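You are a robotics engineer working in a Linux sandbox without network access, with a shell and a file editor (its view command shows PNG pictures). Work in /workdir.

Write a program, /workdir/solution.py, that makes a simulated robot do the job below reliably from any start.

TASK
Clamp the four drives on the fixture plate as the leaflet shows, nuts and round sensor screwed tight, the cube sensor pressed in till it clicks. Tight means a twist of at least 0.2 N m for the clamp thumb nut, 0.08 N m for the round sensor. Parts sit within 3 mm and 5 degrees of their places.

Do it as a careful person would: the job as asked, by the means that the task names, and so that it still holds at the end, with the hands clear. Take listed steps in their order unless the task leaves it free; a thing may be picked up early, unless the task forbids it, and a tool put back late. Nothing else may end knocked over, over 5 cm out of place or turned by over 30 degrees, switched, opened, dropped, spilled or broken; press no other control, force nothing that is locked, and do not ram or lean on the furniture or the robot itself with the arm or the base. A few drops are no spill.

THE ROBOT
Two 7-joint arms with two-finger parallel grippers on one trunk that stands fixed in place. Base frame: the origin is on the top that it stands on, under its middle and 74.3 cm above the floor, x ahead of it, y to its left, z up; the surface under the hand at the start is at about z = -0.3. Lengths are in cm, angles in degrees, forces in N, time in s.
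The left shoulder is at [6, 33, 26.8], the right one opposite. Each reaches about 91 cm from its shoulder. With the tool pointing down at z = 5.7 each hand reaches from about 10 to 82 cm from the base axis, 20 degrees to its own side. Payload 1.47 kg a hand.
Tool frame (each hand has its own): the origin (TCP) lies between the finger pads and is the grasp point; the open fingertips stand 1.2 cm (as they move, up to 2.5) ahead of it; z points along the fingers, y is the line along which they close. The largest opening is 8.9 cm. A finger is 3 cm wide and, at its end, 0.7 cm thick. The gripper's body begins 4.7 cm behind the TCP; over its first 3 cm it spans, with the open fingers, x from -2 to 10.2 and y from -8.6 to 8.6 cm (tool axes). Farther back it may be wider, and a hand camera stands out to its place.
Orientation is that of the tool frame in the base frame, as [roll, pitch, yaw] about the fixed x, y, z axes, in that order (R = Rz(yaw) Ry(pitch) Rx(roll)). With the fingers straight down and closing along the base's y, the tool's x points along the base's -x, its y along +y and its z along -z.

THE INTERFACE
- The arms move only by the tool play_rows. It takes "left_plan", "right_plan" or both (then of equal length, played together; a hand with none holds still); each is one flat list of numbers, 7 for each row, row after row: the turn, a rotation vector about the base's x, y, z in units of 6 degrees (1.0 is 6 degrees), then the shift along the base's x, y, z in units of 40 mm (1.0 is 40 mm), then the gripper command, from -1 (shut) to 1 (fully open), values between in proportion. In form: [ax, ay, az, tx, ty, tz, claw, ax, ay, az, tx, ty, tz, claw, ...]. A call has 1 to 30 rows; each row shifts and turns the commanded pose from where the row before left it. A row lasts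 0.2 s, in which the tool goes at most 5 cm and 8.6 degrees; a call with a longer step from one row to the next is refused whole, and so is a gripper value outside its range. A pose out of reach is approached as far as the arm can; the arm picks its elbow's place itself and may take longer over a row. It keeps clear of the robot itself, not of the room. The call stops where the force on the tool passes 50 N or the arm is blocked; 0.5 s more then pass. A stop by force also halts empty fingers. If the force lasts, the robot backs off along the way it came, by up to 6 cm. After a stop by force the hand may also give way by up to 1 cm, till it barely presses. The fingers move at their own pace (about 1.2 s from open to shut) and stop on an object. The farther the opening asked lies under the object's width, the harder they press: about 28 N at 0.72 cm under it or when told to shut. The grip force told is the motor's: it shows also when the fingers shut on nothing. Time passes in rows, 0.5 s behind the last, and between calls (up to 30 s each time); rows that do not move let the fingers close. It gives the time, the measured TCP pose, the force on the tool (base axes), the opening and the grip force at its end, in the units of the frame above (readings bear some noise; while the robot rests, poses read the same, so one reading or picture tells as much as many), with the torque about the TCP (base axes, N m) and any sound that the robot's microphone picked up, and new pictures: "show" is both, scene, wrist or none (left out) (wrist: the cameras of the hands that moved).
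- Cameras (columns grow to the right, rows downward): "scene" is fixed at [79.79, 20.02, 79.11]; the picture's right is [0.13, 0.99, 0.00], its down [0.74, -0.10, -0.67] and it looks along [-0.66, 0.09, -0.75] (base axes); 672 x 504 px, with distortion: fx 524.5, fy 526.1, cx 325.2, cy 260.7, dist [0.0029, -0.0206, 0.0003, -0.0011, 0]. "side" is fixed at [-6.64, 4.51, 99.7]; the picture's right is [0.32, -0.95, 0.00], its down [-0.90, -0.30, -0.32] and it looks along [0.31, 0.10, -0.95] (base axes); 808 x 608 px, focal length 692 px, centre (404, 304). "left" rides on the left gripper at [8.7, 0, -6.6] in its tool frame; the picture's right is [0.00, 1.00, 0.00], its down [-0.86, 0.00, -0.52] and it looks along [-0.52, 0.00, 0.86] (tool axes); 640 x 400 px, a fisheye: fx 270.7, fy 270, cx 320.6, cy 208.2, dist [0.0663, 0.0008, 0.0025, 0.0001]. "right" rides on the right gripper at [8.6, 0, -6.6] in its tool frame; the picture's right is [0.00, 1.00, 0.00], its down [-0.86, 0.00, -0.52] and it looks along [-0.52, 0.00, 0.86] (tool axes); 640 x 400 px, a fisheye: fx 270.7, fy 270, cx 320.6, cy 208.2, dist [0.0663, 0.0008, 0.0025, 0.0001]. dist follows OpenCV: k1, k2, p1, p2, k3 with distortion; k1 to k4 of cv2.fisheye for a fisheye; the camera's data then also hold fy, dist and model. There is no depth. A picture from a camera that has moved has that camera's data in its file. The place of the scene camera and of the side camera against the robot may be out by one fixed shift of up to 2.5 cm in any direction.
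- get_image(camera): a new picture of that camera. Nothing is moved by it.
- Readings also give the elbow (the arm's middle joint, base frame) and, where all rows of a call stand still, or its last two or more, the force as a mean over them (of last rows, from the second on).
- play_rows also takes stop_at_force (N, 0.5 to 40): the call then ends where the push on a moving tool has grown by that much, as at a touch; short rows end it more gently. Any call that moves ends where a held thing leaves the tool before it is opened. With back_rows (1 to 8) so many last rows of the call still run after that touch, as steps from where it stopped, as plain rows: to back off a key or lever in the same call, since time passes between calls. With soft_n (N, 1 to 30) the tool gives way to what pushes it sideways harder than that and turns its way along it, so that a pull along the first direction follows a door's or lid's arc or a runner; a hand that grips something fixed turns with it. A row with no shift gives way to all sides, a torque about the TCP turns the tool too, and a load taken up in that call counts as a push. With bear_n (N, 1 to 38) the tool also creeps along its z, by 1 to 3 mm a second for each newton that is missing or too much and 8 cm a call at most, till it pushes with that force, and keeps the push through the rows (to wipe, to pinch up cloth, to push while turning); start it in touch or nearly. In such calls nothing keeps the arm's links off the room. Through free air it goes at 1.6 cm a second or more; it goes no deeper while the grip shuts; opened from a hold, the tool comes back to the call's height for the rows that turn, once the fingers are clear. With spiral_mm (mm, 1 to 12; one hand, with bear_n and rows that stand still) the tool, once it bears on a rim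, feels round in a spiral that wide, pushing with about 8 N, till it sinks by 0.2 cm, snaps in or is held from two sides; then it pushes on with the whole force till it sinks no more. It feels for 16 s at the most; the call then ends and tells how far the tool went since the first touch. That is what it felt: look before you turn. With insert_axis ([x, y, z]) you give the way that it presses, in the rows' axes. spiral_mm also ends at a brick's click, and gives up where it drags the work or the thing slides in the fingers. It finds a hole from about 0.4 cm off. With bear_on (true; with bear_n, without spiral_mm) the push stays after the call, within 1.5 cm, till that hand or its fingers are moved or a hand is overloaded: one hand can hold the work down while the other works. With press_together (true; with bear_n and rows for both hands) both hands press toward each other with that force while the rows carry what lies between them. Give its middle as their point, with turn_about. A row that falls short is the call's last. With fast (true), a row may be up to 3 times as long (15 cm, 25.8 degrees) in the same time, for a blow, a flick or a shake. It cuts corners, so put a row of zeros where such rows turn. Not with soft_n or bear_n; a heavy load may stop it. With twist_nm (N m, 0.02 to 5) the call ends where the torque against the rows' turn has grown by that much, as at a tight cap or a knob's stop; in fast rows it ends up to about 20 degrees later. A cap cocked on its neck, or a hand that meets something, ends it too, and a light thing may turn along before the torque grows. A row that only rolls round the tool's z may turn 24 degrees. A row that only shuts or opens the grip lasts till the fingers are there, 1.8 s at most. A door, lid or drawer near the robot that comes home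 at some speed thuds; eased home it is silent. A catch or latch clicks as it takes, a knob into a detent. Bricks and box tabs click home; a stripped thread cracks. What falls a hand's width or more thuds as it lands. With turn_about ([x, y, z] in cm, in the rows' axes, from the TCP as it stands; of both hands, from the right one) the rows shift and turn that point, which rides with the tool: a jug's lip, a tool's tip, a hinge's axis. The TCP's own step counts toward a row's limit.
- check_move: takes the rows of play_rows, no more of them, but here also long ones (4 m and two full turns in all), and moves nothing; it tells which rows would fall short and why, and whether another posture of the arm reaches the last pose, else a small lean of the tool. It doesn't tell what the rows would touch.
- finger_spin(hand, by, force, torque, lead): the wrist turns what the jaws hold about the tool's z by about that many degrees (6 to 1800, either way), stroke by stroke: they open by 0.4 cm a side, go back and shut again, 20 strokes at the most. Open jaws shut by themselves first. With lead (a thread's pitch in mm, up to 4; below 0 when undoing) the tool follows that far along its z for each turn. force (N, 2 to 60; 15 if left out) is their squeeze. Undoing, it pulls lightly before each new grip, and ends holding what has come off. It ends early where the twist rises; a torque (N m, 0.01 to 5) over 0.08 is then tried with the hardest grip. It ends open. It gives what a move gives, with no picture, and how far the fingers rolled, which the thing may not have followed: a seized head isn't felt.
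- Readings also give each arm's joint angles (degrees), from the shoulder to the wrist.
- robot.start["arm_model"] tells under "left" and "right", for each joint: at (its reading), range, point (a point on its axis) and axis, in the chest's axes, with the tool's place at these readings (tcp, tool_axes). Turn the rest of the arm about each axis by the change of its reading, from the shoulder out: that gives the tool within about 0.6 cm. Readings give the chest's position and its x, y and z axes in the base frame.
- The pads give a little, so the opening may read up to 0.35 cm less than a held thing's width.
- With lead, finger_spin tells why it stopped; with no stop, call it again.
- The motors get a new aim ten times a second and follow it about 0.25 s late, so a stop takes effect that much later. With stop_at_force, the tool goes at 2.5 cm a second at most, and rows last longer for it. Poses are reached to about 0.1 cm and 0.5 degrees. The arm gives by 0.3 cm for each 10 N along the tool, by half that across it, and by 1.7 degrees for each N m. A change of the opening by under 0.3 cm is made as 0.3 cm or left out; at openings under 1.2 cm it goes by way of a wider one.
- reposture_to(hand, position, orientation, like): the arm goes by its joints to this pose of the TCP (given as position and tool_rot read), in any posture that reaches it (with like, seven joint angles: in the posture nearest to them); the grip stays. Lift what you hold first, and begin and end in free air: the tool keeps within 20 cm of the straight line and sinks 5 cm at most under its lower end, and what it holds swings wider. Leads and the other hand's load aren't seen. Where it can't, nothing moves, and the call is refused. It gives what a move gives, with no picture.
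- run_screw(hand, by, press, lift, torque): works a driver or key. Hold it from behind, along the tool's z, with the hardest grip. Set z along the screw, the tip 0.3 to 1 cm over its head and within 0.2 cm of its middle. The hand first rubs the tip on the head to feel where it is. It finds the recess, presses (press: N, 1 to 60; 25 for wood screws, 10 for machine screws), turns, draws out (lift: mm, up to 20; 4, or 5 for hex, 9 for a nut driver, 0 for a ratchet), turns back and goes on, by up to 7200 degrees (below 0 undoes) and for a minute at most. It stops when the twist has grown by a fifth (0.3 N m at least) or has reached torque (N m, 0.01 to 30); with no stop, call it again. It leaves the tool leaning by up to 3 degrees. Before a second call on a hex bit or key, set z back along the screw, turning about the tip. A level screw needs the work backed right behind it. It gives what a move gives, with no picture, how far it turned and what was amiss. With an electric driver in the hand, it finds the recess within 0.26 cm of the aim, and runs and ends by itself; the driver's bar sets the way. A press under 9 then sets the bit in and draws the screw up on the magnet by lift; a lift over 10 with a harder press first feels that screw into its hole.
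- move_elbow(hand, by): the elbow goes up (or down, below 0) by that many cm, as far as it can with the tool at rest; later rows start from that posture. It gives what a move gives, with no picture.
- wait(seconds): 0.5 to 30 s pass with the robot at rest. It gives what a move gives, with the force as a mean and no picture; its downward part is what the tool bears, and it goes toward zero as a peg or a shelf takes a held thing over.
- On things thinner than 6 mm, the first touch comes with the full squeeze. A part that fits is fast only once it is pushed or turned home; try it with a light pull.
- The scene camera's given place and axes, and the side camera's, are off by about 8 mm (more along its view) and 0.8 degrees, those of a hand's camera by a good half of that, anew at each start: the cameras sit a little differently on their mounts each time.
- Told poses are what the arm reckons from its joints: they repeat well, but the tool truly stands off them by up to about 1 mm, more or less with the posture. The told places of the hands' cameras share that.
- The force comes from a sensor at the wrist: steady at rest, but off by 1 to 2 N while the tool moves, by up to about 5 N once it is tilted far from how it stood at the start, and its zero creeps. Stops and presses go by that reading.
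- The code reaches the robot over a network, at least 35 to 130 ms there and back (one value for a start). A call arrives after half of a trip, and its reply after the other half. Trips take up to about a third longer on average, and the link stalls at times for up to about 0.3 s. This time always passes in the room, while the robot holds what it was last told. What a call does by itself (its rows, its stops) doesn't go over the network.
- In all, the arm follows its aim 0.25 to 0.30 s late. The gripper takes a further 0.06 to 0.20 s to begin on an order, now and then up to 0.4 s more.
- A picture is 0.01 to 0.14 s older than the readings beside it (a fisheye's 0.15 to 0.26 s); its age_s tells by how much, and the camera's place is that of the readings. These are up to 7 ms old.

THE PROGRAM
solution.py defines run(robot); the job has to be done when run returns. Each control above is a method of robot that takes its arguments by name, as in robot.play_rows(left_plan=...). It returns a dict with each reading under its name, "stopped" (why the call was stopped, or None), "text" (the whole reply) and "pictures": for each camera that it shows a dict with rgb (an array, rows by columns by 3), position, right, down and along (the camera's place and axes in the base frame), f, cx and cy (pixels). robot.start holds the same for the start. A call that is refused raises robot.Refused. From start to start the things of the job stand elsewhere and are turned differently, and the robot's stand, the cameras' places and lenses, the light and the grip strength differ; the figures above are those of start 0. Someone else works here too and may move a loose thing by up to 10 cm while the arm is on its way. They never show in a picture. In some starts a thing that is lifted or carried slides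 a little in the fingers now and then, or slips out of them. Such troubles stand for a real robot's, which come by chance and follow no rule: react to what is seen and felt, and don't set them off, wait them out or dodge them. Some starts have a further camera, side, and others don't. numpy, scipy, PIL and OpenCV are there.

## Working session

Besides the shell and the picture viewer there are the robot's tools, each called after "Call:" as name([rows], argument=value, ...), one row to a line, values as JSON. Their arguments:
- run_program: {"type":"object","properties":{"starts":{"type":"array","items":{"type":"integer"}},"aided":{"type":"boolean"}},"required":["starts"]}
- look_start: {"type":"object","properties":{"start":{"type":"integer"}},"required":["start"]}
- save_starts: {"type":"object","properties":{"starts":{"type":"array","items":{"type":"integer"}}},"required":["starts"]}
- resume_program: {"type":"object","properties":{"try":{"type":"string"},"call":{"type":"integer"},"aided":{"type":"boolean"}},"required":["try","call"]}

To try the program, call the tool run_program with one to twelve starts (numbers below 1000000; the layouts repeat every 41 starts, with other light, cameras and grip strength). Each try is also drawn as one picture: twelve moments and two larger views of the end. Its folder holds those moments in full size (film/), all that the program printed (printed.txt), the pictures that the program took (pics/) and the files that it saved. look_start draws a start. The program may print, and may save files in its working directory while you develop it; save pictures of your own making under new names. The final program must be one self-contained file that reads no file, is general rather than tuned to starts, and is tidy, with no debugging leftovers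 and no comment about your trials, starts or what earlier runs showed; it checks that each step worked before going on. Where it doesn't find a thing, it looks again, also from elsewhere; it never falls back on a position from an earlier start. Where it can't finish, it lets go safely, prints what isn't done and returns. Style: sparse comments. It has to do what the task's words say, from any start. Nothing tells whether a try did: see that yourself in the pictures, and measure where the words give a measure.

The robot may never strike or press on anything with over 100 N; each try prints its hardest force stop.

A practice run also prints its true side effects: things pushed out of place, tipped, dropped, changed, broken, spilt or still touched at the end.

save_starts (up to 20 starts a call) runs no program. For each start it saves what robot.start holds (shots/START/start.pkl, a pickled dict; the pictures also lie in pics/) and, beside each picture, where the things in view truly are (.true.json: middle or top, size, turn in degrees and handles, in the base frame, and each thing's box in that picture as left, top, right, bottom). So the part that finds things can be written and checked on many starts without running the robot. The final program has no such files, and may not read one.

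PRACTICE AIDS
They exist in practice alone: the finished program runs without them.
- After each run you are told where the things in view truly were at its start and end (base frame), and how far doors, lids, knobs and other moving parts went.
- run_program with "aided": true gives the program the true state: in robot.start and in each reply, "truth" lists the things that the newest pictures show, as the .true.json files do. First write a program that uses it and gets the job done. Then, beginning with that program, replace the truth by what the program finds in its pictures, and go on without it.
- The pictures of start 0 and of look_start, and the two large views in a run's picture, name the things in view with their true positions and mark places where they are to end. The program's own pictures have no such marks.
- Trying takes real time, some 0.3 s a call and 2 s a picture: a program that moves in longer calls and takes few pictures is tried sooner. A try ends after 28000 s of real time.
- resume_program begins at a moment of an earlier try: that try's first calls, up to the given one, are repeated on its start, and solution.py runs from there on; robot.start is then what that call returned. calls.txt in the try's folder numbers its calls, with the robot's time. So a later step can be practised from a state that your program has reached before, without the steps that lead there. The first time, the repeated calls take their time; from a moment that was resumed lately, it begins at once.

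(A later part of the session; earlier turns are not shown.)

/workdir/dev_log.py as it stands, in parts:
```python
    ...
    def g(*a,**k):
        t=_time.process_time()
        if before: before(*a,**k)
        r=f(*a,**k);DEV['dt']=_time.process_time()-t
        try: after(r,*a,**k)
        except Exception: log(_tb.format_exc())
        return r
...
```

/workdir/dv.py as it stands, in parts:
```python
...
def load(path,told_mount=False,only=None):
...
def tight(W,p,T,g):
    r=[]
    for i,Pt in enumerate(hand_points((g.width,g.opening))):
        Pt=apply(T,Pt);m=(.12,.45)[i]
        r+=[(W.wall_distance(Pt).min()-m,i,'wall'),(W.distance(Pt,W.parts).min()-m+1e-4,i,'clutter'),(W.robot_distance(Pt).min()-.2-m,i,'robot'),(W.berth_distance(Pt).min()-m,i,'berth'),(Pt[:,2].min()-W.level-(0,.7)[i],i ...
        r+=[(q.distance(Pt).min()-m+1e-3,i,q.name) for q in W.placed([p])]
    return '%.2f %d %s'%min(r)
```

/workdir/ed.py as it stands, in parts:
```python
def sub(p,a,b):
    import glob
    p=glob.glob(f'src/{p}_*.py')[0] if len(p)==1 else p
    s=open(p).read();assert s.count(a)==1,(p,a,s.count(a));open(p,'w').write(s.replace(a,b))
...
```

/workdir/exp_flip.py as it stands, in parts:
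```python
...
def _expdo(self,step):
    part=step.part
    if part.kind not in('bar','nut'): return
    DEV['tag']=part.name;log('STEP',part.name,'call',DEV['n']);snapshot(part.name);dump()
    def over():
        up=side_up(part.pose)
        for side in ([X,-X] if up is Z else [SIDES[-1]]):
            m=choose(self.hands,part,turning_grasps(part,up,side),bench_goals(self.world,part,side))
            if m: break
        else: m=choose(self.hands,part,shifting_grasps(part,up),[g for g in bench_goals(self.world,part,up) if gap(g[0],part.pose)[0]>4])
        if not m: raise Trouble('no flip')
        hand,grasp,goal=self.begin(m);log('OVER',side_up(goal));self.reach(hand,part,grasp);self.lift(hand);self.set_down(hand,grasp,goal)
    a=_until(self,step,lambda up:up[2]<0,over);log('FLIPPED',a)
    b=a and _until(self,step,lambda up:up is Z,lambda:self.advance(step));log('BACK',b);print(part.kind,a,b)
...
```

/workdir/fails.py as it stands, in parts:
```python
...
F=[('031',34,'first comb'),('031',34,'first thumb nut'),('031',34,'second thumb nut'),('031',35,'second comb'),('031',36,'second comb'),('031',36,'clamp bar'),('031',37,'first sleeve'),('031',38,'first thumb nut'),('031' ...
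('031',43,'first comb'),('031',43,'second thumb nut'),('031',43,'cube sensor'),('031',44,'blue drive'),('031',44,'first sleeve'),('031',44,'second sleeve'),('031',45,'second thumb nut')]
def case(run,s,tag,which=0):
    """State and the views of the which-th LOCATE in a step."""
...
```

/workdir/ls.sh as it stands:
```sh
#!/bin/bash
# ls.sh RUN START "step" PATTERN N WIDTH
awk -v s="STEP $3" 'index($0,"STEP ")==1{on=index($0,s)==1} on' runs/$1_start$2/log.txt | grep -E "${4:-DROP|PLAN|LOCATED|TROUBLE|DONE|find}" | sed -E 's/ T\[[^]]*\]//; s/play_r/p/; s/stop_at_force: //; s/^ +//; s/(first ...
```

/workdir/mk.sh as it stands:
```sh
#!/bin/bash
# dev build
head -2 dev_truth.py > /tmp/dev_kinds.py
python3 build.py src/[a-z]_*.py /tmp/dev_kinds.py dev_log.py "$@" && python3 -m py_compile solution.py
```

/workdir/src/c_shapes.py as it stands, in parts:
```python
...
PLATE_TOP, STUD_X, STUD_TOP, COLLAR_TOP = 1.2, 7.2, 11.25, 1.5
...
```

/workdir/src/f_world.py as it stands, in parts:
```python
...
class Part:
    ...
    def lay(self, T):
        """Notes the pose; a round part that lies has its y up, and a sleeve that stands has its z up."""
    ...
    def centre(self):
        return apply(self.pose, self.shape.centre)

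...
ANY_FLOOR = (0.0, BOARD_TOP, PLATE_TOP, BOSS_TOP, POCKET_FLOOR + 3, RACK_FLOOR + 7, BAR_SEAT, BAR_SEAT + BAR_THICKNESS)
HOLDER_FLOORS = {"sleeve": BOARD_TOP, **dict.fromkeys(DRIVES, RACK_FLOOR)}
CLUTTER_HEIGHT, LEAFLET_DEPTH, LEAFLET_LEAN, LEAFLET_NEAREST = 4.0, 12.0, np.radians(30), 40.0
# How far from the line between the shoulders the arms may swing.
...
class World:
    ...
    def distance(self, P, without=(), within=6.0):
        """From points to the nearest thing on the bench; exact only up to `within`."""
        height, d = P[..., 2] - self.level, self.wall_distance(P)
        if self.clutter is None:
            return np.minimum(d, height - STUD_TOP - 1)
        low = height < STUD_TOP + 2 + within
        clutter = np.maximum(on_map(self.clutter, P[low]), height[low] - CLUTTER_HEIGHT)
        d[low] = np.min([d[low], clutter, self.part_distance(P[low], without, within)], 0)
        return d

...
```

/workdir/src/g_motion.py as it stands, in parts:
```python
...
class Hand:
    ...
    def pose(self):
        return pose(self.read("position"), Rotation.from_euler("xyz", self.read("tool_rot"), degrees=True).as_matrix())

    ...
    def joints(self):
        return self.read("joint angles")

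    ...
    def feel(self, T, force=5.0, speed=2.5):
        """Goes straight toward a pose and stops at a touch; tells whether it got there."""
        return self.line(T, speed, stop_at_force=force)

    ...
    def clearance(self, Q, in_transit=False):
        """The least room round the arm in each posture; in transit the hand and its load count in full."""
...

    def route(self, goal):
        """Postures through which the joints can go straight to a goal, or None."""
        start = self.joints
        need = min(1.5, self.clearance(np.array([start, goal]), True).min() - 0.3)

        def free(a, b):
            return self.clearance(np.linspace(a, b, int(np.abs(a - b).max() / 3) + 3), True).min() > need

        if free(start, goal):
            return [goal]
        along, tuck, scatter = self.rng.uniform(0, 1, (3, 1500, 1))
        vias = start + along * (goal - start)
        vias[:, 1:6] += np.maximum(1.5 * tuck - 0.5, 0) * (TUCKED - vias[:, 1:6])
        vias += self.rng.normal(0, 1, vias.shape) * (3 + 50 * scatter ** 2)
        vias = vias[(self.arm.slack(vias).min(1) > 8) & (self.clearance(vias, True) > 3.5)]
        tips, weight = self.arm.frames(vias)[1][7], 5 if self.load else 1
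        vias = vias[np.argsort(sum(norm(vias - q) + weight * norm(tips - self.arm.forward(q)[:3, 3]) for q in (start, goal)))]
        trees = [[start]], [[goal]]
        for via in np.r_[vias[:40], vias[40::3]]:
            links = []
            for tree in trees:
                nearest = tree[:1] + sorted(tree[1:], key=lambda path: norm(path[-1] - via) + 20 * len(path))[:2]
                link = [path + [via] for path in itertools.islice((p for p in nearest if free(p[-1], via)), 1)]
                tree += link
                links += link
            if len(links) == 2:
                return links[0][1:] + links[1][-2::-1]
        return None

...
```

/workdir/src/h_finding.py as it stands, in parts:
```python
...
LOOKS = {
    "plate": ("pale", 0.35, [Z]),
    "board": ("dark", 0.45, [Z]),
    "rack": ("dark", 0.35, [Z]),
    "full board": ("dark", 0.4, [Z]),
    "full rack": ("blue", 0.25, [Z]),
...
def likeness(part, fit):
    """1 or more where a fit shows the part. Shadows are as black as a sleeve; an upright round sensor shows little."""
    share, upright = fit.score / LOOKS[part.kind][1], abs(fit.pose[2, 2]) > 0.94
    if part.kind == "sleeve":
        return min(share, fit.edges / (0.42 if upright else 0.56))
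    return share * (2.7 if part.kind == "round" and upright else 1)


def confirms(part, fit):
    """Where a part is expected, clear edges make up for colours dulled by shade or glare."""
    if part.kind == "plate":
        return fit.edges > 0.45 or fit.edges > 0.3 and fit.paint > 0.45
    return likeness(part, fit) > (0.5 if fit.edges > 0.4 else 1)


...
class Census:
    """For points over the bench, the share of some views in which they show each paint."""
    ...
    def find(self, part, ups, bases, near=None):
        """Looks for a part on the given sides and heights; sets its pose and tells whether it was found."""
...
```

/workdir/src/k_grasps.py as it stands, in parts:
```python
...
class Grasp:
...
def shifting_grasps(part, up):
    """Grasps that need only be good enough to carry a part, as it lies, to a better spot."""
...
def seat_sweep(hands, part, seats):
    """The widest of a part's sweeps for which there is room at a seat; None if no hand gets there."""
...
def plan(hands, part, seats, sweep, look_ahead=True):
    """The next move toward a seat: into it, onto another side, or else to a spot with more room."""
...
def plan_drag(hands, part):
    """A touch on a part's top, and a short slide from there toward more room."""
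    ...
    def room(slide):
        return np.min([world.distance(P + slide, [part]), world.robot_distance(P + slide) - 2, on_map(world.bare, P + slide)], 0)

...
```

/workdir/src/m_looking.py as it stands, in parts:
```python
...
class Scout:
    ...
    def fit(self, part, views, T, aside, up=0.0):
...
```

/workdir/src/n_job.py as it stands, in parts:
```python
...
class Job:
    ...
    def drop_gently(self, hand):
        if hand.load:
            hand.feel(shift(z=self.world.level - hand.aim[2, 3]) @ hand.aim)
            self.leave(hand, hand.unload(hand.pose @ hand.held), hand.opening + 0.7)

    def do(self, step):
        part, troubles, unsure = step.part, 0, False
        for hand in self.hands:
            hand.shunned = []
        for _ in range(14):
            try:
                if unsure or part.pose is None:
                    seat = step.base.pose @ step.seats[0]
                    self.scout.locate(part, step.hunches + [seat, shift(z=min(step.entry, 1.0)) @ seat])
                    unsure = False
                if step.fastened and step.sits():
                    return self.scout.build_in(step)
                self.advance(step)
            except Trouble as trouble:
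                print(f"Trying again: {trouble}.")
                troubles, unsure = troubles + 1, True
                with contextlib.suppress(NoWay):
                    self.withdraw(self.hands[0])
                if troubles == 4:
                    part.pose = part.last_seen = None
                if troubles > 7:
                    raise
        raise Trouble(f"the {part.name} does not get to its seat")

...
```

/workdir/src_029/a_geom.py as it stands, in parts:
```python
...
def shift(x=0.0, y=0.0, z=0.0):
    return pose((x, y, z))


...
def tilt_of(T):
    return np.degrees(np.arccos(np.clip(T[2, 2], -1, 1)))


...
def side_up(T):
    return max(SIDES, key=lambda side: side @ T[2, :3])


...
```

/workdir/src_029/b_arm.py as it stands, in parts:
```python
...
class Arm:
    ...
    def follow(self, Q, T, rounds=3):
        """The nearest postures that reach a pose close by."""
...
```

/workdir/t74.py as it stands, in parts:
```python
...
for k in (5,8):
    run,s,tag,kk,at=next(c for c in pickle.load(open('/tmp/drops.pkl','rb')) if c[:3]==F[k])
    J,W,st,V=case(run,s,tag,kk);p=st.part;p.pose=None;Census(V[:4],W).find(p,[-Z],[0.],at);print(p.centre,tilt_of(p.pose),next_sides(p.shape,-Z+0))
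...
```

Call:
run_program(starts=[1,2,3,7], aided=true)

```text
start 1: the program ran to its end; ended at 945 s after 616 calls; force stops 1, the hardest at 50 N; side effects: none; picture: runs/032_start1/film.png
truly, at the start (base frame, cm): fixture plate middle [22.4, 10.1, 5.2], turned -28.0 degrees; comb block middle [49.6, 24.7, 1.1], turned -80.0 degrees; comb block middle [47.0, -5.6, 1.1], turned 75.0 degrees; red test drive middle [30.0, 25.9, 3.7], turned -99.0 degrees; yellow test drive middle [30.8, 31.0, 3.7], turned -99.0 degrees; blue test drive middle [29.6, 23.3, 3.7], turned -99.0 degrees; green test drive middle [30.4, 28.5, 3.7], turned -99.0 degrees; spacer sleeve middle [37.9, -5.5, 3.9], turned -95.0 degrees; spacer sleeve middle [37.4, -11.1, 3.9], turned -95.0 degrees; clamp bar middle [41.9, 7.8, 0.4], turned -95.0 degrees; clamp thumb nut middle [35.9, -15.9, 0.6], turned -107.0 degrees; clamp thumb nut middle [15.5, -16.3, 0.6], turned 89.0 degrees; round sensor middle [36.3, 10.2, 0.4], turned 171.0 degrees; cube sensor middle [42.6, -16.2, 0.4], turned -84.0 degrees; drive fixture leaflet middle [61.5, 0.3, 12.9], turned -95.0 degrees; peg board middle [31.5, -7.7, 0.7], turned -95.0 degrees
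truly, at the end (base frame, cm): fixture plate middle [22.4, 10.1, 5.2], turned -28.0 degrees; comb block middle [49.6, 24.7, 1.1], turned -80.0 degrees; comb block middle [47.0, -5.6, 1.1], turned 75.0 degrees; red test drive middle [30.0, 25.9, 3.7], turned -99.0 degrees; yellow test drive middle [30.8, 31.0, 3.7], turned -99.0 degrees; blue test drive middle [29.6, 23.3, 3.7], turned -99.0 degrees; green test drive middle [30.4, 28.5, 3.7], turned -99.0 degrees; spacer sleeve middle [37.9, -5.5, 3.9], turned -95.0 degrees; spacer sleeve middle [37.4, -11.1, 3.9], turned -95.0 degrees; clamp bar middle [44.4, 7.2, 8.2], turned 180.0 degrees; clamp thumb nut middle [35.7, -30.4, 0.6], turned -121.0 degrees; clamp thumb nut middle [19.9, 9.5, 2.1], turned 122.0 degrees; round sensor middle [36.3, 10.2, 0.4], turned 171.0 degrees; cube sensor middle [42.6, -16.2, 0.4], turned -84.0 degrees
bar False False
nut True False
nut False False
Not done: round sensor, first comb, second comb, red drive, yellow drive, blue drive, green drive, first sleeve, second sleeve, clamp bar, first thumb nut, second thumb nut, cube sensor.

start 2: the program ran to its end; ended at 1097 s after 611 calls; force stops 0; side effects: none; picture: runs/032_start2/film.png
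truly, at the start (base frame, cm): fixture plate middle [29.4, 23.4, 4.7], turned -89.0 degrees; comb block middle [46.2, 29.8, 0.5], turned 94.0 degrees; comb block middle [47.1, 16.6, 0.5], turned 91.0 degrees; red test drive middle [29.8, 39.6, 3.1], turned -94.0 degrees; yellow test drive middle [30.2, 44.8, 3.1], turned -94.0 degrees; blue test drive middle [29.6, 37.0, 3.1], turned -94.0 degrees; green test drive middle [30.0, 42.2, 3.1], turned -94.0 degrees; spacer sleeve middle [30.6, 10.0, 3.3], turned -86.0 degrees; spacer sleeve middle [31.0, 4.4, 3.3], turned -86.0 degrees; clamp bar middle [40.4, 30.1, -0.1], turned -84.0 degrees; clamp thumb nut middle [16.3, 21.4, 0.0], turned -146.0 degrees; clamp thumb nut middle [39.0, 1.5, 0.0], turned 80.0 degrees; round sensor middle [37.9, 9.1, -0.1], turned 113.0 degrees; cube sensor middle [27.0, 10.0, 0.4], turned 19.0 degrees; memory strip middle [32.4, -6.8, 1.2], turned 1.0 degrees; memory strip middle [32.4, -9.2, 1.2], turned 1.0 degrees
truly, at the end (base frame, cm): fixture plate middle [29.4, 23.4, 4.7], turned -89.0 degrees; comb block middle [46.2, 29.8, 0.5], turned 94.0 degrees; comb block middle [47.1, 16.6, 0.5], turned 91.0 degrees; red test drive middle [29.8, 39.6, 3.1], turned -94.0 degrees; yellow test drive middle [30.2, 45.2, 3.2], turned -94.0 degrees; blue test drive middle [29.6, 37.1, 3.1], turned -94.0 degrees; green test drive middle [29.8, 41.9, 3.2], turned -94.0 degrees; spacer sleeve middle [30.6, 10.0, 3.3], turned -86.0 degrees; spacer sleeve middle [31.0, 4.4, 3.3], turned -86.0 degrees; clamp bar middle [39.2, 43.4, 2.0], turned 176.0 degrees; clamp thumb nut middle [16.8, -6.0, 0.0], turned -83.0 degrees; clamp thumb nut middle [42.0, 2.4, 0.0], turned -157.0 degrees;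 round sensor middle [37.9, 9.1, -0.1], turned 113.0 degrees; cube sensor middle [27.0, 10.0, 0.4], turned 19.0 degrees
bar False False
nut True True
nut True True
Not done: round sensor, first comb, second comb, red drive, yellow drive, blue drive, green drive, first sleeve, second sleeve, clamp bar, first thumb nut, second thumb nut, cube sensor.

start 3: the program ran to its end; ended at 970 s after 639 calls; force stops 0; side effects: none; picture: runs/032_start3/film.png
truly, at the start (base frame, cm): fixture plate middle [29.5, 17.2, 5.3], turned -97.0 degrees; comb block middle [41.4, 32.8, 1.2], turned 148.0 degrees; comb block middle [48.9, 19.1, 1.2], turned -111.0 degrees; red test drive middle [24.7, 34.1, 3.8], turned -87.0 degrees; yellow test drive middle [24.4, 39.3, 3.8], turned -87.0 degrees; blue test drive middle [24.9, 31.5, 3.8], turned -87.0 degrees; green test drive middle [24.6, 36.7, 3.8], turned -87.0 degrees; spacer sleeve middle [36.4, 1.3, 3.9], turned -97.0 degrees; spacer sleeve middle [35.7, -4.3, 3.9], turned -97.0 degrees; clamp bar middle [41.2, 13.8, 0.5], turned -109.0 degrees; clamp thumb nut middle [18.1, 19.6, 0.6], turned -178.0 degrees; clamp thumb nut middle [27.5, -7.2, 0.6], turned -154.0 degrees; round sensor middle [16.5, -0.3, 0.5], turned 121.0 degrees; cube sensor middle [24.1, 2.3, 1.1], turned 8.0 degrees; drive fixture leaflet middle [61.7, 13.4, 12.9], turned -97.0 degrees; drive holder middle [24.7, 35.4, 0.9], turned -87.0 degrees
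truly, at the end (base frame, cm): fixture plate middle [29.5, 17.2, 5.3], turned -97.0 degrees; comb block middle [41.4, 32.8, 1.2], turned 148.0 degrees; comb block middle [48.9, 19.1, 1.2], turned -111.0 degrees; red test drive middle [24.7, 34.1, 3.8], turned -87.0 degrees; yellow test drive middle [24.4, 39.3, 3.8], turned -87.0 degrees; blue test drive middle [24.9, 31.5, 3.8], turned -87.0 degrees; green test drive middle [24.6, 36.7, 3.8], turned -87.0 degrees; spacer sleeve middle [36.4, 1.3, 3.9], turned -97.0 degrees; spacer sleeve middle [35.7, -4.3, 3.9], turned -97.0 degrees; clamp bar middle [42.0, 9.5, 8.3], turned 60.0 degrees; clamp thumb nut middle [15.5, 8.6, 0.6], turned 8.0 degrees; clamp thumb nut middle [42.0, -16.8, 0.6], turned -53.0 degrees; round sensor middle [16.5, -0.3, 0.5], turned 121.0 degrees; cube sensor middle [24.1, 2.3, 1.1], turned 8.0 degrees
bar False False
nut True True
nut True True
Not done: round sensor, first comb, second comb, red drive, yellow drive, blue drive, green drive, first sleeve, second sleeve, clamp bar, first thumb nut, second thumb nut, cube sensor.

start 7: the program ran to its end; ended at 709 s after 438 calls; force stops 0; side effects: none; picture: runs/032_start7/film.png
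truly, at the start (base frame, cm): fixture plate middle [20.6, 53.3, 5.0], turned -160.0 degrees; comb block middle [38.0, 74.3, 0.9], turned -71.0 degrees; comb block middle [42.5, 57.6, 0.9], turned -106.0 degrees; red test drive middle [18.2, 70.4, 3.5], turned -70.0 degrees; yellow test drive middle [16.5, 75.3, 3.5], turned -70.0 degrees; blue test drive middle [19.1, 68.0, 3.5], turned -70.0 degrees; green test drive middle [17.3, 72.9, 3.5], turned -70.0 degrees; spacer sleeve middle [40.5, 37.0, 3.7], turned -92.0 degrees; spacer sleeve middle [40.4, 31.4, 3.7], turned -92.0 degrees; clamp bar middle [36.1, 58.6, 0.2], turned -86.0 degrees; clamp thumb nut middle [29.9, 38.8, 1.0], turned 177.0 degrees; clamp thumb nut middle [28.5, 30.5, 1.0], turned 75.0 degrees; round sensor middle [23.1, 32.7, 0.3], turned 139.0 degrees; cube sensor middle [35.4, 47.0, 0.2], turned -83.0 degrees; burn-in card middle [32.7, 2.9, 1.1], turned -86.0 degrees; memory strip middle [31.6, 17.9, 1.6], turned 4.0 degrees
truly, at the end (base frame, cm): fixture plate middle [20.6, 53.3, 5.0], turned -160.0 degrees; comb block middle [38.0, 74.3, 0.9], turned -71.0 degrees; comb block middle [42.5, 57.6, 0.9], turned -106.0 degrees; red test drive middle [18.2, 70.4, 3.5], turned -70.0 degrees; yellow test drive middle [16.5, 75.3, 3.5], turned -70.0 degrees; blue test drive middle [19.1, 68.0, 3.5], turned -70.0 degrees; green test drive middle [17.3, 72.9, 3.5], turned -70.0 degrees; spacer sleeve middle [40.5, 37.0, 3.7], turned -92.0 degrees; spacer sleeve middle [40.4, 31.4, 3.7], turned -92.0 degrees; clamp bar middle [34.9, 62.4, 8.0], turned -60.0 degrees; clamp thumb nut middle [30.1, 44.5, 0.4], turned -157.0 degrees; clamp thumb nut middle [16.8, -10.8, 0.4], turned 158.0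 degrees; round sensor middle [23.1, 32.7, 0.3], turned 139.0 degrees; cube sensor middle [35.4, 47.0, 0.2], turned -83.0 degrees; drive holder middle [17.8, 71.6, 0.6], turned -70.0 degrees
truly, parts that move: laser marker power switch turns from -7 (shut) to 7 (open) degrees: -7 at the start, -7 to -7 on the way, -7 at the end
bar False False
nut True True
nut True True
Not done: round sensor, first comb, second comb, red drive, yellow drive, blue drive, green drive, first sleeve, second sleeve, clamp bar, first thumb nut, second thumb nut, cube sensor.
```

```bash
cd /workdir; for s in 1 2 3 7; do echo "-- $s"; ./ls.sh 032 $s clamp "OVER|TROUBLE|LOCATED|find|fit.*bar 2 0.1 " 7 130 | sed 's/clamp //; s/moved[^o]*//'; done; echo; ./ls.sh 032 1 "first thumb" "OVER|PLAN|TROUBLE|LOCATED" 22 100 | sed 's/off.*tilt/ /; s/sweep 30//' | tail -16; grep -h -B2 "stopped.*\(passed\|over\|50\) *N\|hardest\|leant" runs/032_start1/log.txt | cut -c1-330 | head -5
```

```text
-- 1
OVER [-1. -0. -0.]
TROUBLE the bar did not stay as it was set down
LOCATED bar [44.34 7.23 8.3 ] off[-0.06 0.03 0.1 ] yaw36.2 tilt89.9/90
OVER [-0. -0. -1.]
TROUBLE the bar is no longer where it was
LOCATED bar [44.32 7.25 8.32] off[-0.08 0.05 0.12] yaw20.7 tilt90.0/90
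OVER [-0. -0. -1.]
-- 2
OVER [1. 0. 0.]
OVER [-0. -0. -1.]
TROUBLE the bar is no longer where it was
find bar False ([0.67, 0.57, 0.52], [0.2, 0.17, 0.16, 0.16, 0.13]) s0.16 8s
find bar False ([0.67, 0.66, 0.64], [0.15, 0.13, 0.11, 0.11, 0.09]) s0.13 13s
TROUBLE the bar is not to be seen
find bar False ([0.73, 0.55, 0.53], [0.2, 0.2, 0.19, 0.18, 0.17]) s0.21 8s
-- 3
OVER [-1. -0. -0.]
TROUBLE the bar did not stay as it was set down
LOCATED bar [42.01 9.55 8.34] off[0.01 0.05 0.04] yaw-36.7 tilt90.0/90
OVER [-0. -0. -1.]
TROUBLE the bar is no longer where it was
LOCATED bar [42.01 9.56 8.35] off[0.01 0.06 0.05] yaw-42.5 tilt90.1/90
OVER [-0. -0. -1.]
-- 7
OVER [1. 0. 0.]
OVER [-0. -0. -1.]
TROUBLE the bar is no longer where it was
LOCATED bar [34.81 62.43 8.08] off[-0.09 0.03 0.08] yaw33.7 tilt90.0/90
OVER [-0. -0. -1.]
TROUBLE the bar is no longer where it was
LOCATED bar [34.82 62.44 8.07] off[-0.08 0.04 0.07] yaw42.4 tilt90.1/90

TROUBLE the fingers do not get round the nut
LOCATED nut [ 35.68 -30.42 0.56]  179.7/180
PLAN nut  ('right', 'cost 2.0', 'open 3.56', 'bench', array([ 43.2 , -30. , 1.54])) 1s
TROUBLE the fingers do not get round the nut
LOCATED nut [ 35.7 -30.43 0.58]  179.6/180
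PLAN nut  ('right', 'cost 6.8', 'open 3.56', 'bench', array([ 43.2 , -30. , 1.54])) 1s
TROUBLE the fingers do not get round the nut
LOCATED nut [ 35.7 -30.43 0.56]  179.6/180
PLAN nut  ('right', 'cost 2.0', 'open 3.56', 'bench', array([ 43.2 , -30. , 1.54])) 1s
TROUBLE the fingers do not get round the nut
LOCATED nut [ 35.68 -30.42 0.54]  179.5/180
PLAN nut  ('right', 'cost 4.0', 'open 3.56', 'bench', array([ 43.2 , -30. , 1.54])) 1s
TROUBLE the fingers do not get round the nut
LOCATED nut [ 35.69 -30.41 0.55]  179.8/180
PLAN nut  ('right', 'cost 9.0', 'open 3.11', 'bench', array([ 43.2 , -30. , 1.54])) 1s
TROUBLE the fingers do not get round the nut
TROUBLE the right arm finds no way to [ 15. -16.  21.]
   #435 685.5 r play_r30 {stop_at_force: 5.0} p[20.41,9.41,19.79] r[-96.5,-69.5,-29.5] F[-0.4,-1.2,-0.3] T[-0.01,0.03,0.05] w2.51/27.6  
   #436 692.0 r play_r30 {stop_at_force: 5.0} p[20.43,9.38,8.33] r[-95.7,-69.4,-30.4] F[-0.5,-1.3,-0.4] T[0.0,0.02,0.04] w2.51/27.8  the right wrist leant on something, up to 50 N | hardest press of base, trunk or arm so far: 49 N | stops so far: 1 | stopped in row 26 (right hand): the arm was blocked (hand on something outside)
   #437 693.2 r play_r1  p[20.43,9.37,8.34] r[-95.7,-69.4,-30.4] F[-0.5,-1.3,0.2] T[0.01,0.01,0.05] w3.25/0.1  the right wrist leant on something, up to 5 N | hardest press of base, trunk or arm so far: 49 N | stops so far: 1
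   #438 695.4 r play_r8 {stop_at_force: 8} p[20.37,9.43,12.34] r[-95.7,-69.3,-30.4] F[-0.3,-1.3,0.2] T[-0.01,0.02,0.09] w3.25/0.1  hardest press of base, trunk or arm so far: 49 N | stops so far: 1
```

```bash
cd /workdir && ./ls.sh 032 1 "first thumb" "OVER|PLAN|TROUBLE|LOCATED" 7 100 | sed 's/off.*tilt/ /; s/sweep 30//'; grep -B1 -m1 "do not get round" runs/032_start1/log.txt | head -1 | cut -c1-260; ./ls.sh 032 1 "second thumb" "OVER|PLAN|TROUBLE|LOCATED|REFUSED|repost" 60 230 | sed 's/off.*tilt/ /; s/sweep 30//; s/ F\[.*q\[/ q[/' | grep -B12 -m2 "no way" | tail -14; for s in 3 7; do ./ls.sh 032 $s clamp "fit.*bar" 8 60 | tail -5; done
```

```text
OVER [0. 0. 1.]
OVER [1. 0. 0.]
OVER [0. 1. 0.]
TROUBLE the nut slipped out of the fingers
LOCATED nut [ 35.68 -30.44 0.58]  179.4/180
PLAN nut  ('right', 'cost 2.0', 'open 3.56', 'bench', array([ 43.2 , -30. , 1.54])) 1s
TROUBLE the fingers do not get round the nut
   #270 425.3 r play_r9 {stop_at_force: 5.0} p[35.75,-31.46,5.42] r[179.8,0.1,-92.0] F[0.0,0.0,0.6] T[0.05,-0.02,-0.01] w3.56/0.0  stopped in row 4 (right hand): the force on the tool changed by as much as was asked; the commanded pose now lies on the row's li
OVER [-1. -0. -0.]
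#411 633.3 r repost p[16.02,-14.94,21.4] r[-180.0,33.9,67.2] q[72,-21,-8,140,-4,95,-1] d2 
#422 654.1 r repost p[22.98,7.5,46.3] r[122.6,78.1,159.1] q[41,-48,26,146,-82,19,-66] d0 
REFUSED reposture_to reposture_to was refused (it found no way there; nothing moved) [ 12. -74. 60. 152. -159. -57. -133.] [ 16.3 -16.3 21.1]
REFUSED reposture_to reposture_to was refused (it found no way there; nothing moved) [ 27. -61. 43. 149. -120. -19. -99.] [12.1 6.7 32. ]
fit v15 clamp bar 1 0.1 e0.52 p0.30 s0.15 n145 moved [-0.02 
fit v19 clamp bar 4 0.25 e0.53 p0.45 s0.23 n371 moved [ 0.01
fit v20 clamp bar 1 0.25 e0.42 p0.21 s0.09 n35 moved [ 0.03 
fit v24 clamp bar 4 0.25 e0.52 p0.44 s0.22 n369 moved [-0.01
fit v25 clamp bar 1 0.25 e0.41 p0.15 s0.06 n36 moved [ 0.02 
fit v19 clamp bar 1 0.1 e0.56 p0.41 s0.23 n146 moved [ 0.03 
fit v20 clamp bar 1 0.25 e0.40 p0.09 s0.04 n37 moved [-0.05 
fit v24 clamp bar 4 0.25 e0.51 p0.45 s0.23 n373 moved [-0.01
fit v25 clamp bar 1 0.25 e0.39 p0.09 s0.03 n37 moved [-0.05 
fit v29 clamp bar 4 0.25 e0.52 p0.45 s0.24 n373 moved [ 0. 0
```

```bash
cd /workdir && for s in 2 3 7; do awk '/^STEP.*nut/{on=1} on' runs/032_start$s/log.txt | grep -E "^(TROUBLE|FLIPPED|BACK)" | sed -E 's/TROUBLE the (first|second) thumb nut//' | tr '\n' ';'; echo; done; ./ls.sh 032 2 clamp "repost|fit.*bar|heard|TROU" 14 200 | sed 's/ r\[.* d[0-9]*//; s/moved.*//' | tail -8; cat > /tmp/e.py <<'E'
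from ed import *
sub('f','low = height < STUD_TOP + 2 + within','low = height < TALLEST + within')
sub('f','''CLUTTER_HEIGHT, LEAFLET_DEPTH, LEAFLET_LEAN, LEAFLET_NEAREST = 4.0, 12.0, np.radians(30), 40.0''','''CLUTTER_HEIGHT, TALLEST = 4.0, 17.2
LEAFLET_DEPTH, LEAFLET_LEAN, LEAFLET_NEAREST = 12.0, np.radians(30), 40.0''')
sub('h','''    return likeness(part, fit) > (0.5 if''','''    if part.kind == "bar" and abs(fit.pose[2, 0]) > 0.9:
        return fit.edges > 0.34
    return likeness(part, fit) > (0.5 if''')
sub('n','''            hand.feel(shift(z=self.world.level - hand.aim[2, 3]) @ hand.aim)
''','''            hand.feel(hand.lowest())
''')
sub('g','''    def route(self, goal):''','''    def lowest(self):
        """The pose straight below at which the arm runs out of room."""
        T, Q = self.aim, self.joints[None]
        while T[2, 3] > self.world.level:
            Q, reached = self.arm.follow(Q, shift(z=-1) @ T)
            if not reached[0] or self.clearance(Q)[0] < 0.5:
                break
            T = shift(z=-1) @ T
        return T

    def route(self, goal):''')
sub('exp_flip.py',"not in('bar','nut')","!='bar'")
E
PYTHONPATH=. python3 /tmp/e.py;  cat /tmp/o1 | wc -l;  grep -v '\[\] {}' /tmp/o1; sed -n '/def follow/,/^    def /p' src/b_arm.py
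```

```text
TROUBLE the left arm finds no way to [18. 18. 16.];FLIPPED True;BACK True;FLIPPED True;BACK True;
TROUBLE the left arm finds no way to [19. 16. 21.];TROUBLE the left arm finds no way to [11. 20. 21.];TROUBLE the left arm finds no way to [19. 16. 21.];FLIPPED True; did not stay as it was set down;BACK True;FLIPPED True;BACK True;
FLIPPED True;BACK True;FLIPPED True;BACK True;
fit v15 clamp bar 1 0.1 e0.57 p0.95 s0.55 n149 
#67 125.1 l repost p[43.11,39.96,33.31] 
fit v16 clamp bar 1 0.25 e0.13 p0.50 s0.07 n32 
TROUBLE the clamp bar is no longer where it was
#71 128.3 l repost p[43.16,34.84,20.11] 
#75 133.8 l repost p[50.29,41.99,20.06] 
#78 137.7 l repost p[43.14,49.13,20.09] 
#81 141.4 l repost p[36.01,42.01,20.07] 
22
029_start12 [] {'second comb': 1.23} 19s
    def follow(self, Q, T, rounds=3):
        """The nearest postures that reach a pose close by."""
        Q = np.array(np.atleast_2d(Q), float)
        for _ in range(rounds):
            R, p = self.frames(Q)
            axes = np.stack([R[i][:, :, self.axis[i]] * self.sign[i] for i in range(7)], 1)
            J = np.concatenate([np.cross(axes, p[7][:, None] - np.stack(p[:7], 1)) / 30, axes], 2)
            miss = np.c_[(T[:3, 3] - p[7]) / 30, Rotation.from_matrix(T[:3, :3] @ R[7].transpose(0, 2, 1)).as_rotvec()]
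            Q += np.degrees(J @ np.linalg.solve(J.transpose(0, 2, 1) @ J + 1e-4 * np.eye(6), miss[..., None]))[..., 0]
        return Q, norm(miss) < 0.01
```

```bash
cd /workdir && ./mk.sh exp_flip.py; grep -B4 -m2 "finds no way" runs/032_start3/log.txt | sed 's/ F\[.*q\[/ q[/' | cut -c1-250;  grep -B3 -m1 "finds no way" runs/032_start2/log.txt | sed 's/ F\[.*q\[/ q[/' | cut -c1-250; (OMP_NUM_THREADS=1 python3 t70.py 1 > /tmp/o2 2>&1 &)
```

```text
   #202 305.0 l play_r9 {stop_at_force: 5.0} p[16.48,19.11,2.49] r[179.7,-56.2,22.3] F[-1.0,-0.4,-0.3] T[0.05,-0.11,0.01] w3.88/0.1  
   #203 306.7 l play_r1  p[16.49,19.11,2.51] r[-180.0,-55.7,22.1] F[-0.7,-0.4,0.0] T[0.03,-0.1,0.0] w2.51/27.8  
   #204 308.5 l play_r6 {stop_at_force: 38} p[16.5,19.12,5.03] r[179.8,-56.1,22.3] F[-0.8,-0.4,-0.4] T[0.03,-0.06,0.02] w2.51/28.3  
   #205 311.3 l play_r11  p[16.47,19.11,21.29] r[179.8,-56.1,22.4] F[-1.1,-0.5,-1.0] T[0.06,-0.13,0.01] w2.51/27.9  
TROUBLE the left arm finds no way to [19. 16. 21.]
--
   REFUSED reposture_to reposture_to was refused (it found no way there; nothing moved) [-149.   79. -161.  166.   22.   97. -144.] [11.  19.8 20.8]
   REFUSED reposture_to reposture_to was refused (it found no way there; nothing moved) [-143.   77. -163.  166.   18.   96. -141.] [10.7 20.1 20.7]
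   REFUSED reposture_to reposture_to was refused (it found no way there; nothing moved) [-149.   79. -161.  166.   22.   97. -144.] [11.  19.8 20.8]
   REFUSED reposture_to reposture_to was refused (it found no way there; nothing moved) [-143.   77. -163.  166.   18.   96. -141.] [10.7 20.1 20.7]
TROUBLE the left arm finds no way to [11. 20. 21.]
   #370 683.3 l play_r1  p[15.22,15.81,2.24] r[-179.9,31.7,-149.5] F[0.6,-2.9,0.5] T[0.34,0.13,0.24] w2.52/27.7  
   #371 685.0 l play_r5 {stop_at_force: 38} p[15.24,15.84,4.7] r[-179.8,31.6,-149.4] F[1.0,-3.2,-0.2] T[0.36,0.15,0.26] w2.52/27.7  
   #372 687.4 l play_r8  p[15.27,15.75,16.16] r[-179.9,31.7,-149.5] F[0.8,-2.9,-0.1] T[0.33,0.14,0.24] w2.52/28.1  
TROUBLE the left arm finds no way to [18. 18. 16.]
```

Call:
run_program(starts=[1,2,3,7], aided=true)

```text
start 1: the program ran to its end; ended at 253 s after 153 calls; force stops 0; side effects: none; picture: runs/033_start1/film.png
truly, at the start (base frame, cm): fixture plate middle [22.4, 10.1, 5.2], turned -28.0 degrees; comb block middle [49.6, 24.7, 1.1], turned -80.0 degrees; comb block middle [47.0, -5.6, 1.1], turned 75.0 degrees; red test drive middle [30.0, 25.9, 3.7], turned -99.0 degrees; yellow test drive middle [30.8, 31.0, 3.7], turned -99.0 degrees; blue test drive middle [29.6, 23.3, 3.7], turned -99.0 degrees; green test drive middle [30.4, 28.5, 3.7], turned -99.0 degrees; spacer sleeve middle [37.9, -5.5, 3.9], turned -95.0 degrees; spacer sleeve middle [37.4, -11.1, 3.9], turned -95.0 degrees; clamp bar middle [41.9, 7.8, 0.4], turned -95.0 degrees; clamp thumb nut middle [35.9, -15.9, 0.6], turned -107.0 degrees; clamp thumb nut middle [15.5, -16.3, 0.6], turned 89.0 degrees; round sensor middle [36.3, 10.2, 0.4], turned 171.0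 degrees; cube sensor middle [42.6, -16.2, 0.4], turned -84.0 degrees; drive fixture leaflet middle [61.5, 0.3, 12.9], turned -95.0 degrees; peg board middle [31.5, -7.7, 0.7], turned -95.0 degrees
truly, at the end (base frame, cm): fixture plate middle [22.4, 10.1, 5.2], turned -28.0 degrees; comb block middle [49.6, 24.7, 1.1], turned -80.0 degrees; comb block middle [47.0, -5.6, 1.1], turned 75.0 degrees; red test drive middle [30.0, 25.9, 3.7], turned -99.0 degrees; yellow test drive middle [30.8, 31.0, 3.7], turned -99.0 degrees; blue test drive middle [29.6, 23.3, 3.7], turned -99.0 degrees; green test drive middle [30.4, 28.5, 3.7], turned -99.0 degrees; spacer sleeve middle [37.9, -5.5, 3.9], turned -95.0 degrees; spacer sleeve middle [37.4, -11.1, 3.9], turned -95.0 degrees; clamp bar middle [42.1, 18.0, 0.4], turned -90.0 degrees; clamp thumb nut middle [35.9, -15.9, 0.6], turned -107.0 degrees; clamp thumb nut middle [15.5, -16.3, 0.6], turned 89.0 degrees; round sensor middle [36.3, 10.2, 0.4], turned 171.0 degrees; cube sensor middle [42.6, -16.2, 0.4], turned -84.0 degrees
bar True True
Not done: round sensor, first comb, second comb, red drive, yellow drive, blue drive, green drive, first sleeve, second sleeve, clamp bar, first thumb nut, second thumb nut, cube sensor.

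start 2: the program ran to its end; ended at 267 s after 149 calls; force stops 0; side effects: none; picture: runs/033_start2/film.png
truly, at the start (base frame, cm): fixture plate middle [29.4, 23.4, 4.7], turned -89.0 degrees; comb block middle [46.2, 29.8, 0.5], turned 94.0 degrees; comb block middle [47.1, 16.6, 0.5], turned 91.0 degrees; red test drive middle [29.8, 39.6, 3.1], turned -94.0 degrees; yellow test drive middle [30.2, 44.8, 3.1], turned -94.0 degrees; blue test drive middle [29.6, 37.0, 3.1], turned -94.0 degrees; green test drive middle [30.0, 42.2, 3.1], turned -94.0 degrees; spacer sleeve middle [30.6, 10.0, 3.3], turned -86.0 degrees; spacer sleeve middle [31.0, 4.4, 3.3], turned -86.0 degrees; clamp bar middle [40.4, 30.1, -0.1], turned -84.0 degrees; clamp thumb nut middle [16.3, 21.4, 0.0], turned -146.0 degrees; clamp thumb nut middle [39.0, 1.5, 0.0], turned 80.0 degrees; round sensor middle [37.9, 9.1, -0.1], turned 113.0 degrees; cube sensor middle [27.0, 10.0, 0.4], turned 19.0 degrees; memory strip middle [32.4, -6.8, 1.2], turned 1.0 degrees; memory strip middle [32.4, -9.2, 1.2], turned 1.0 degrees
truly, at the end (base frame, cm): fixture plate middle [29.4, 23.4, 4.7], turned -89.0 degrees; comb block middle [46.2, 29.8, 0.5], turned 94.0 degrees; comb block middle [47.1, 16.6, 0.5], turned 91.0 degrees; red test drive middle [29.8, 39.6, 3.1], turned -94.0 degrees; yellow test drive middle [30.2, 44.8, 3.1], turned -94.0 degrees; blue test drive middle [29.6, 37.0, 3.1], turned -94.0 degrees; green test drive middle [30.0, 42.2, 3.1], turned -94.0 degrees; spacer sleeve middle [30.6, 10.0, 3.3], turned -86.0 degrees; spacer sleeve middle [31.0, 4.4, 3.3], turned -86.0 degrees; clamp bar middle [40.8, 37.2, -0.1], turned -90.0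 degrees; clamp thumb nut middle [16.3, 21.4, 0.0], turned -146.0 degrees; clamp thumb nut middle [39.0, 1.5, 0.0], turned 80.0 degrees; round sensor middle [37.9, 9.1, -0.1], turned 113.0 degrees; cube sensor middle [27.0, 10.0, 0.4], turned 19.0 degrees
bar True True
Not done: round sensor, first comb, second comb, red drive, yellow drive, blue drive, green drive, first sleeve, second sleeve, clamp bar, first thumb nut, second thumb nut, cube sensor.

start 3: the program ran to its end; ended at 297 s after 178 calls; force stops 0; side effects: none; picture: runs/033_start3/film.png
truly, at the start (base frame, cm): fixture plate middle [29.5, 17.2, 5.3], turned -97.0 degrees; comb block middle [41.4, 32.8, 1.2], turned 148.0 degrees; comb block middle [48.9, 19.1, 1.2], turned -111.0 degrees; red test drive middle [24.7, 34.1, 3.8], turned -87.0 degrees; yellow test drive middle [24.4, 39.3, 3.8], turned -87.0 degrees; blue test drive middle [24.9, 31.5, 3.8], turned -87.0 degrees; green test drive middle [24.6, 36.7, 3.8], turned -87.0 degrees; spacer sleeve middle [36.4, 1.3, 3.9], turned -97.0 degrees; spacer sleeve middle [35.7, -4.3, 3.9], turned -97.0 degrees; clamp bar middle [41.2, 13.8, 0.5], turned -109.0 degrees; clamp thumb nut middle [18.1, 19.6, 0.6], turned -178.0 degrees; clamp thumb nut middle [27.5, -7.2, 0.6], turned -154.0 degrees; round sensor middle [16.5, -0.3, 0.5], turned 121.0 degrees; cube sensor middle [24.1, 2.3, 1.1], turned 8.0 degrees; drive fixture leaflet middle [61.7, 13.4, 12.9], turned -97.0 degrees; drive holder middle [24.7, 35.4, 0.9], turned -87.0 degrees
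truly, at the end (base frame, cm): fixture plate middle [29.5, 17.2, 5.3], turned -97.0 degrees; comb block middle [41.4, 32.8, 1.2], turned 148.0 degrees; comb block middle [48.9, 19.1, 1.2], turned -111.0 degrees; red test drive middle [24.7, 34.1, 3.8], turned -87.0 degrees; yellow test drive middle [24.4, 39.3, 3.8], turned -87.0 degrees; blue test drive middle [24.9, 31.5, 3.8], turned -87.0 degrees; green test drive middle [24.6, 36.7, 3.8], turned -87.0 degrees; spacer sleeve middle [36.4, 1.3, 3.9], turned -97.0 degrees; spacer sleeve middle [35.7, -4.3, 3.9], turned -97.0 degrees; clamp bar middle [44.4, 4.8, 0.5], turned -90.0 degrees; clamp thumb nut middle [18.1, 19.6, 0.6], turned -178.0 degrees; clamp thumb nut middle [27.5, -7.2, 0.6], turned -154.0 degrees; round sensor middle [16.5, -0.3, 0.5], turned 121.0 degrees; cube sensor middle [24.1, 2.3, 1.1], turned 8.0 degrees
bar True True
Not done: round sensor, first comb, second comb, red drive, yellow drive, blue drive, green drive, first sleeve, second sleeve, clamp bar, first thumb nut, second thumb nut, cube sensor.

start 7: the program ran to its end; ended at 276 s after 163 calls; force stops 0; side effects: none; picture: runs/033_start7/film.png
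truly, at the start (base frame, cm): fixture plate middle [20.6, 53.3, 5.0], turned -160.0 degrees; comb block middle [38.0, 74.3, 0.9], turned -71.0 degrees; comb block middle [42.5, 57.6, 0.9], turned -106.0 degrees; red test drive middle [18.2, 70.4, 3.5], turned -70.0 degrees; yellow test drive middle [16.5, 75.3, 3.5], turned -70.0 degrees; blue test drive middle [19.1, 68.0, 3.5], turned -70.0 degrees; green test drive middle [17.3, 72.9, 3.5], turned -70.0 degrees; spacer sleeve middle [40.5, 37.0, 3.7], turned -92.0 degrees; spacer sleeve middle [40.4, 31.4, 3.7], turned -92.0 degrees; clamp bar middle [36.1, 58.6, 0.2], turned -86.0 degrees; clamp thumb nut middle [29.9, 38.8, 1.0], turned 177.0 degrees; clamp thumb nut middle [28.5, 30.5, 1.0], turned 75.0 degrees; round sensor middle [23.1, 32.7, 0.3], turned 139.0 degrees; cube sensor middle [35.4, 47.0, 0.2], turned -83.0 degrees; burn-in card middle [32.7, 2.9, 1.1], turned -86.0 degrees; memory strip middle [31.6, 17.9, 1.6], turned 4.0 degrees
truly, at the end (base frame, cm): fixture plate middle [20.6, 53.3, 5.0], turned -160.0 degrees; comb block middle [38.0, 74.3, 0.9], turned -71.0 degrees; comb block middle [42.5, 57.6, 0.9], turned -106.0 degrees; red test drive middle [18.2, 70.4, 3.5], turned -70.0 degrees; yellow test drive middle [16.5, 75.3, 3.5], turned -70.0 degrees; blue test drive middle [19.1, 68.0, 3.5], turned -70.0 degrees; green test drive middle [17.3, 72.9, 3.5], turned -70.0 degrees; spacer sleeve middle [40.5, 37.0, 3.7], turned -92.0 degrees; spacer sleeve middle [40.4, 31.4, 3.7], turned -92.0 degrees; clamp bar middle [32.4, 67.1, 0.2], turned -90.0 degrees; clamp thumb nut middle [29.9, 38.8, 1.0], turned 177.0 degrees; clamp thumb nut middle [28.5, 30.5, 1.0], turned 75.0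 degrees; round sensor middle [23.1, 32.7, 0.3], turned 139.0 degrees; cube sensor middle [35.4, 47.0, 0.2], turned -83.0 degrees; drive holder middle [17.8, 71.6, 0.6], turned -70.0 degrees
bar True True
Not done: round sensor, first comb, second comb, red drive, yellow drive, blue drive, green drive, first sleeve, second sleeve, clamp bar, first thumb nut, second thumb nut, cube sensor.
```

```bash
cd /workdir; sed -i 's/for _ in range(14):/for _ in range(20):/; s/if troubles > 7:/if troubles > 9:/; s/if troubles == 4:/if troubles == 5:/' src/n_job.py; cat > t75.py <<'E'
from fails import *
for k in map(int,sys.argv[1:]):
    run,s,tag,kk,at=next(c for c in pickle.load(open('/tmp/drops.pkl','rb')) if c[:3]==F[k])
    J,W,st,V=case(run,s,tag,kk);p=st.part;p.pose=None
    if not Census(V[:4],W).find(p,LOOKS[p.kind][2],ANY_FLOOR,at): print(F[k],'not found');continue
    o=f'{k} {s} {p.kind} {p.centre.round(1)} {tilt_of(p.pose):.0f}:';seats=[st.base.pose@x for x in st.seats];sw=seat_sweep(J.hands,p,seats)
    for i in range(5):
        m=plan(J.hands,p,seats,sw);d=''
        if not m: m=plan_drag(J.hands,p);d='drag'
        if not m:
            up=side_up(p.pose);r=sorted([(tight(W,p,p.pose@g.tool,g)) for g in shifting_grasps(p,up)],key=lambda s:-float(s.split()[0]));o+=f' NONE {r[:2]}';break
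        p.lay(m[2]);o+=f' {d}{m[0].name[0]}{p.centre.round().astype(int)}'
        if any(m[2] is x for x in seats): o+=' seat';break
    print(o,flush=True)
E
OMP_NUM_THREADS=1 python3 t75.py 0 1 2 3 4 6 7 9 10 14; wc -l /tmp/o2; grep -v '\[\] {}' /tmp/o2; ./ls.sh 031 34 "second thumb" "PLAN|TROUBLE|LOCATED" 9 100 | sed 's/off.*tilt/ /; s/sweep 30//'
```

```text
0 34 comb [31.8 11.5  2.5] 0: r[22 12  3] seat
1 34 nut [15.1 34.   0.8] 180: NONE ['-0.61 1 yellow drive', '-0.61 1 yellow drive']
2 34 nut [28.7  7.2  2.4] 93: dragl[29  3  2] l[41  5  1] l[41  5  1] l[26  5 11] seat
3 35 comb [20.7 19.6  2.1] 102: l[17 -6  1] l[17 -6  5] l[ 17 -16   1] l[17 23  2] seat
4 36 comb [36.8  9.1 -0. ] 90: NONE ['-0.02 0 fixture plate', '-0.02 0 fixture plate']
6 37 sleeve [29.5 19.3  9.2] 90: l[38 40  3] l[26 29  5] seat
7 38 nut [5.9 3.3 0.4] 90: NONE ['-0.55 0 robot', '-0.55 0 robot']
9 40 sleeve [31.  18.3  9.5] 90: l[46 30  3] l[30 23  5] seat
10 43 comb [30.3 24.   1.9] 79: r[44  6  0] l[41  8  5] l[41  8  1] r[25 23  2] seat
14 44 sleeve [49.4 15.8 -0.1] 90: l[44 31  3] l[30 24  4] seat
24 /tmp/o2
024_start13 [] {'cube sensor': 1.1} 19s
025_start12 [] {'second comb': 1.24} 42s
029_start26 [] {'cube sensor': 1.12} 19s
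031_start39 [] {'first comb': 1.2, 'second comb': 1.19} 19s
PLAN nut  ('right', 'cost 4.8', 'open 3.55', 'bench', array([40.8 , 4.8 , -0.15])) 6s
TROUBLE the nut slipped out of the fingers
LOCATED nut [28.71 7.21 2.43]  93.0/90
PLAN nut  None 0s
TROUBLE the fingertips do not meet the nut
LOCATED nut [28.73 7.15 2.44]  92.7/90
PLAN nut  None 0s
TROUBLE the fingertips do not meet the nut
LOCATED nut [28.74 7.16 2.46]  92.6/90
```

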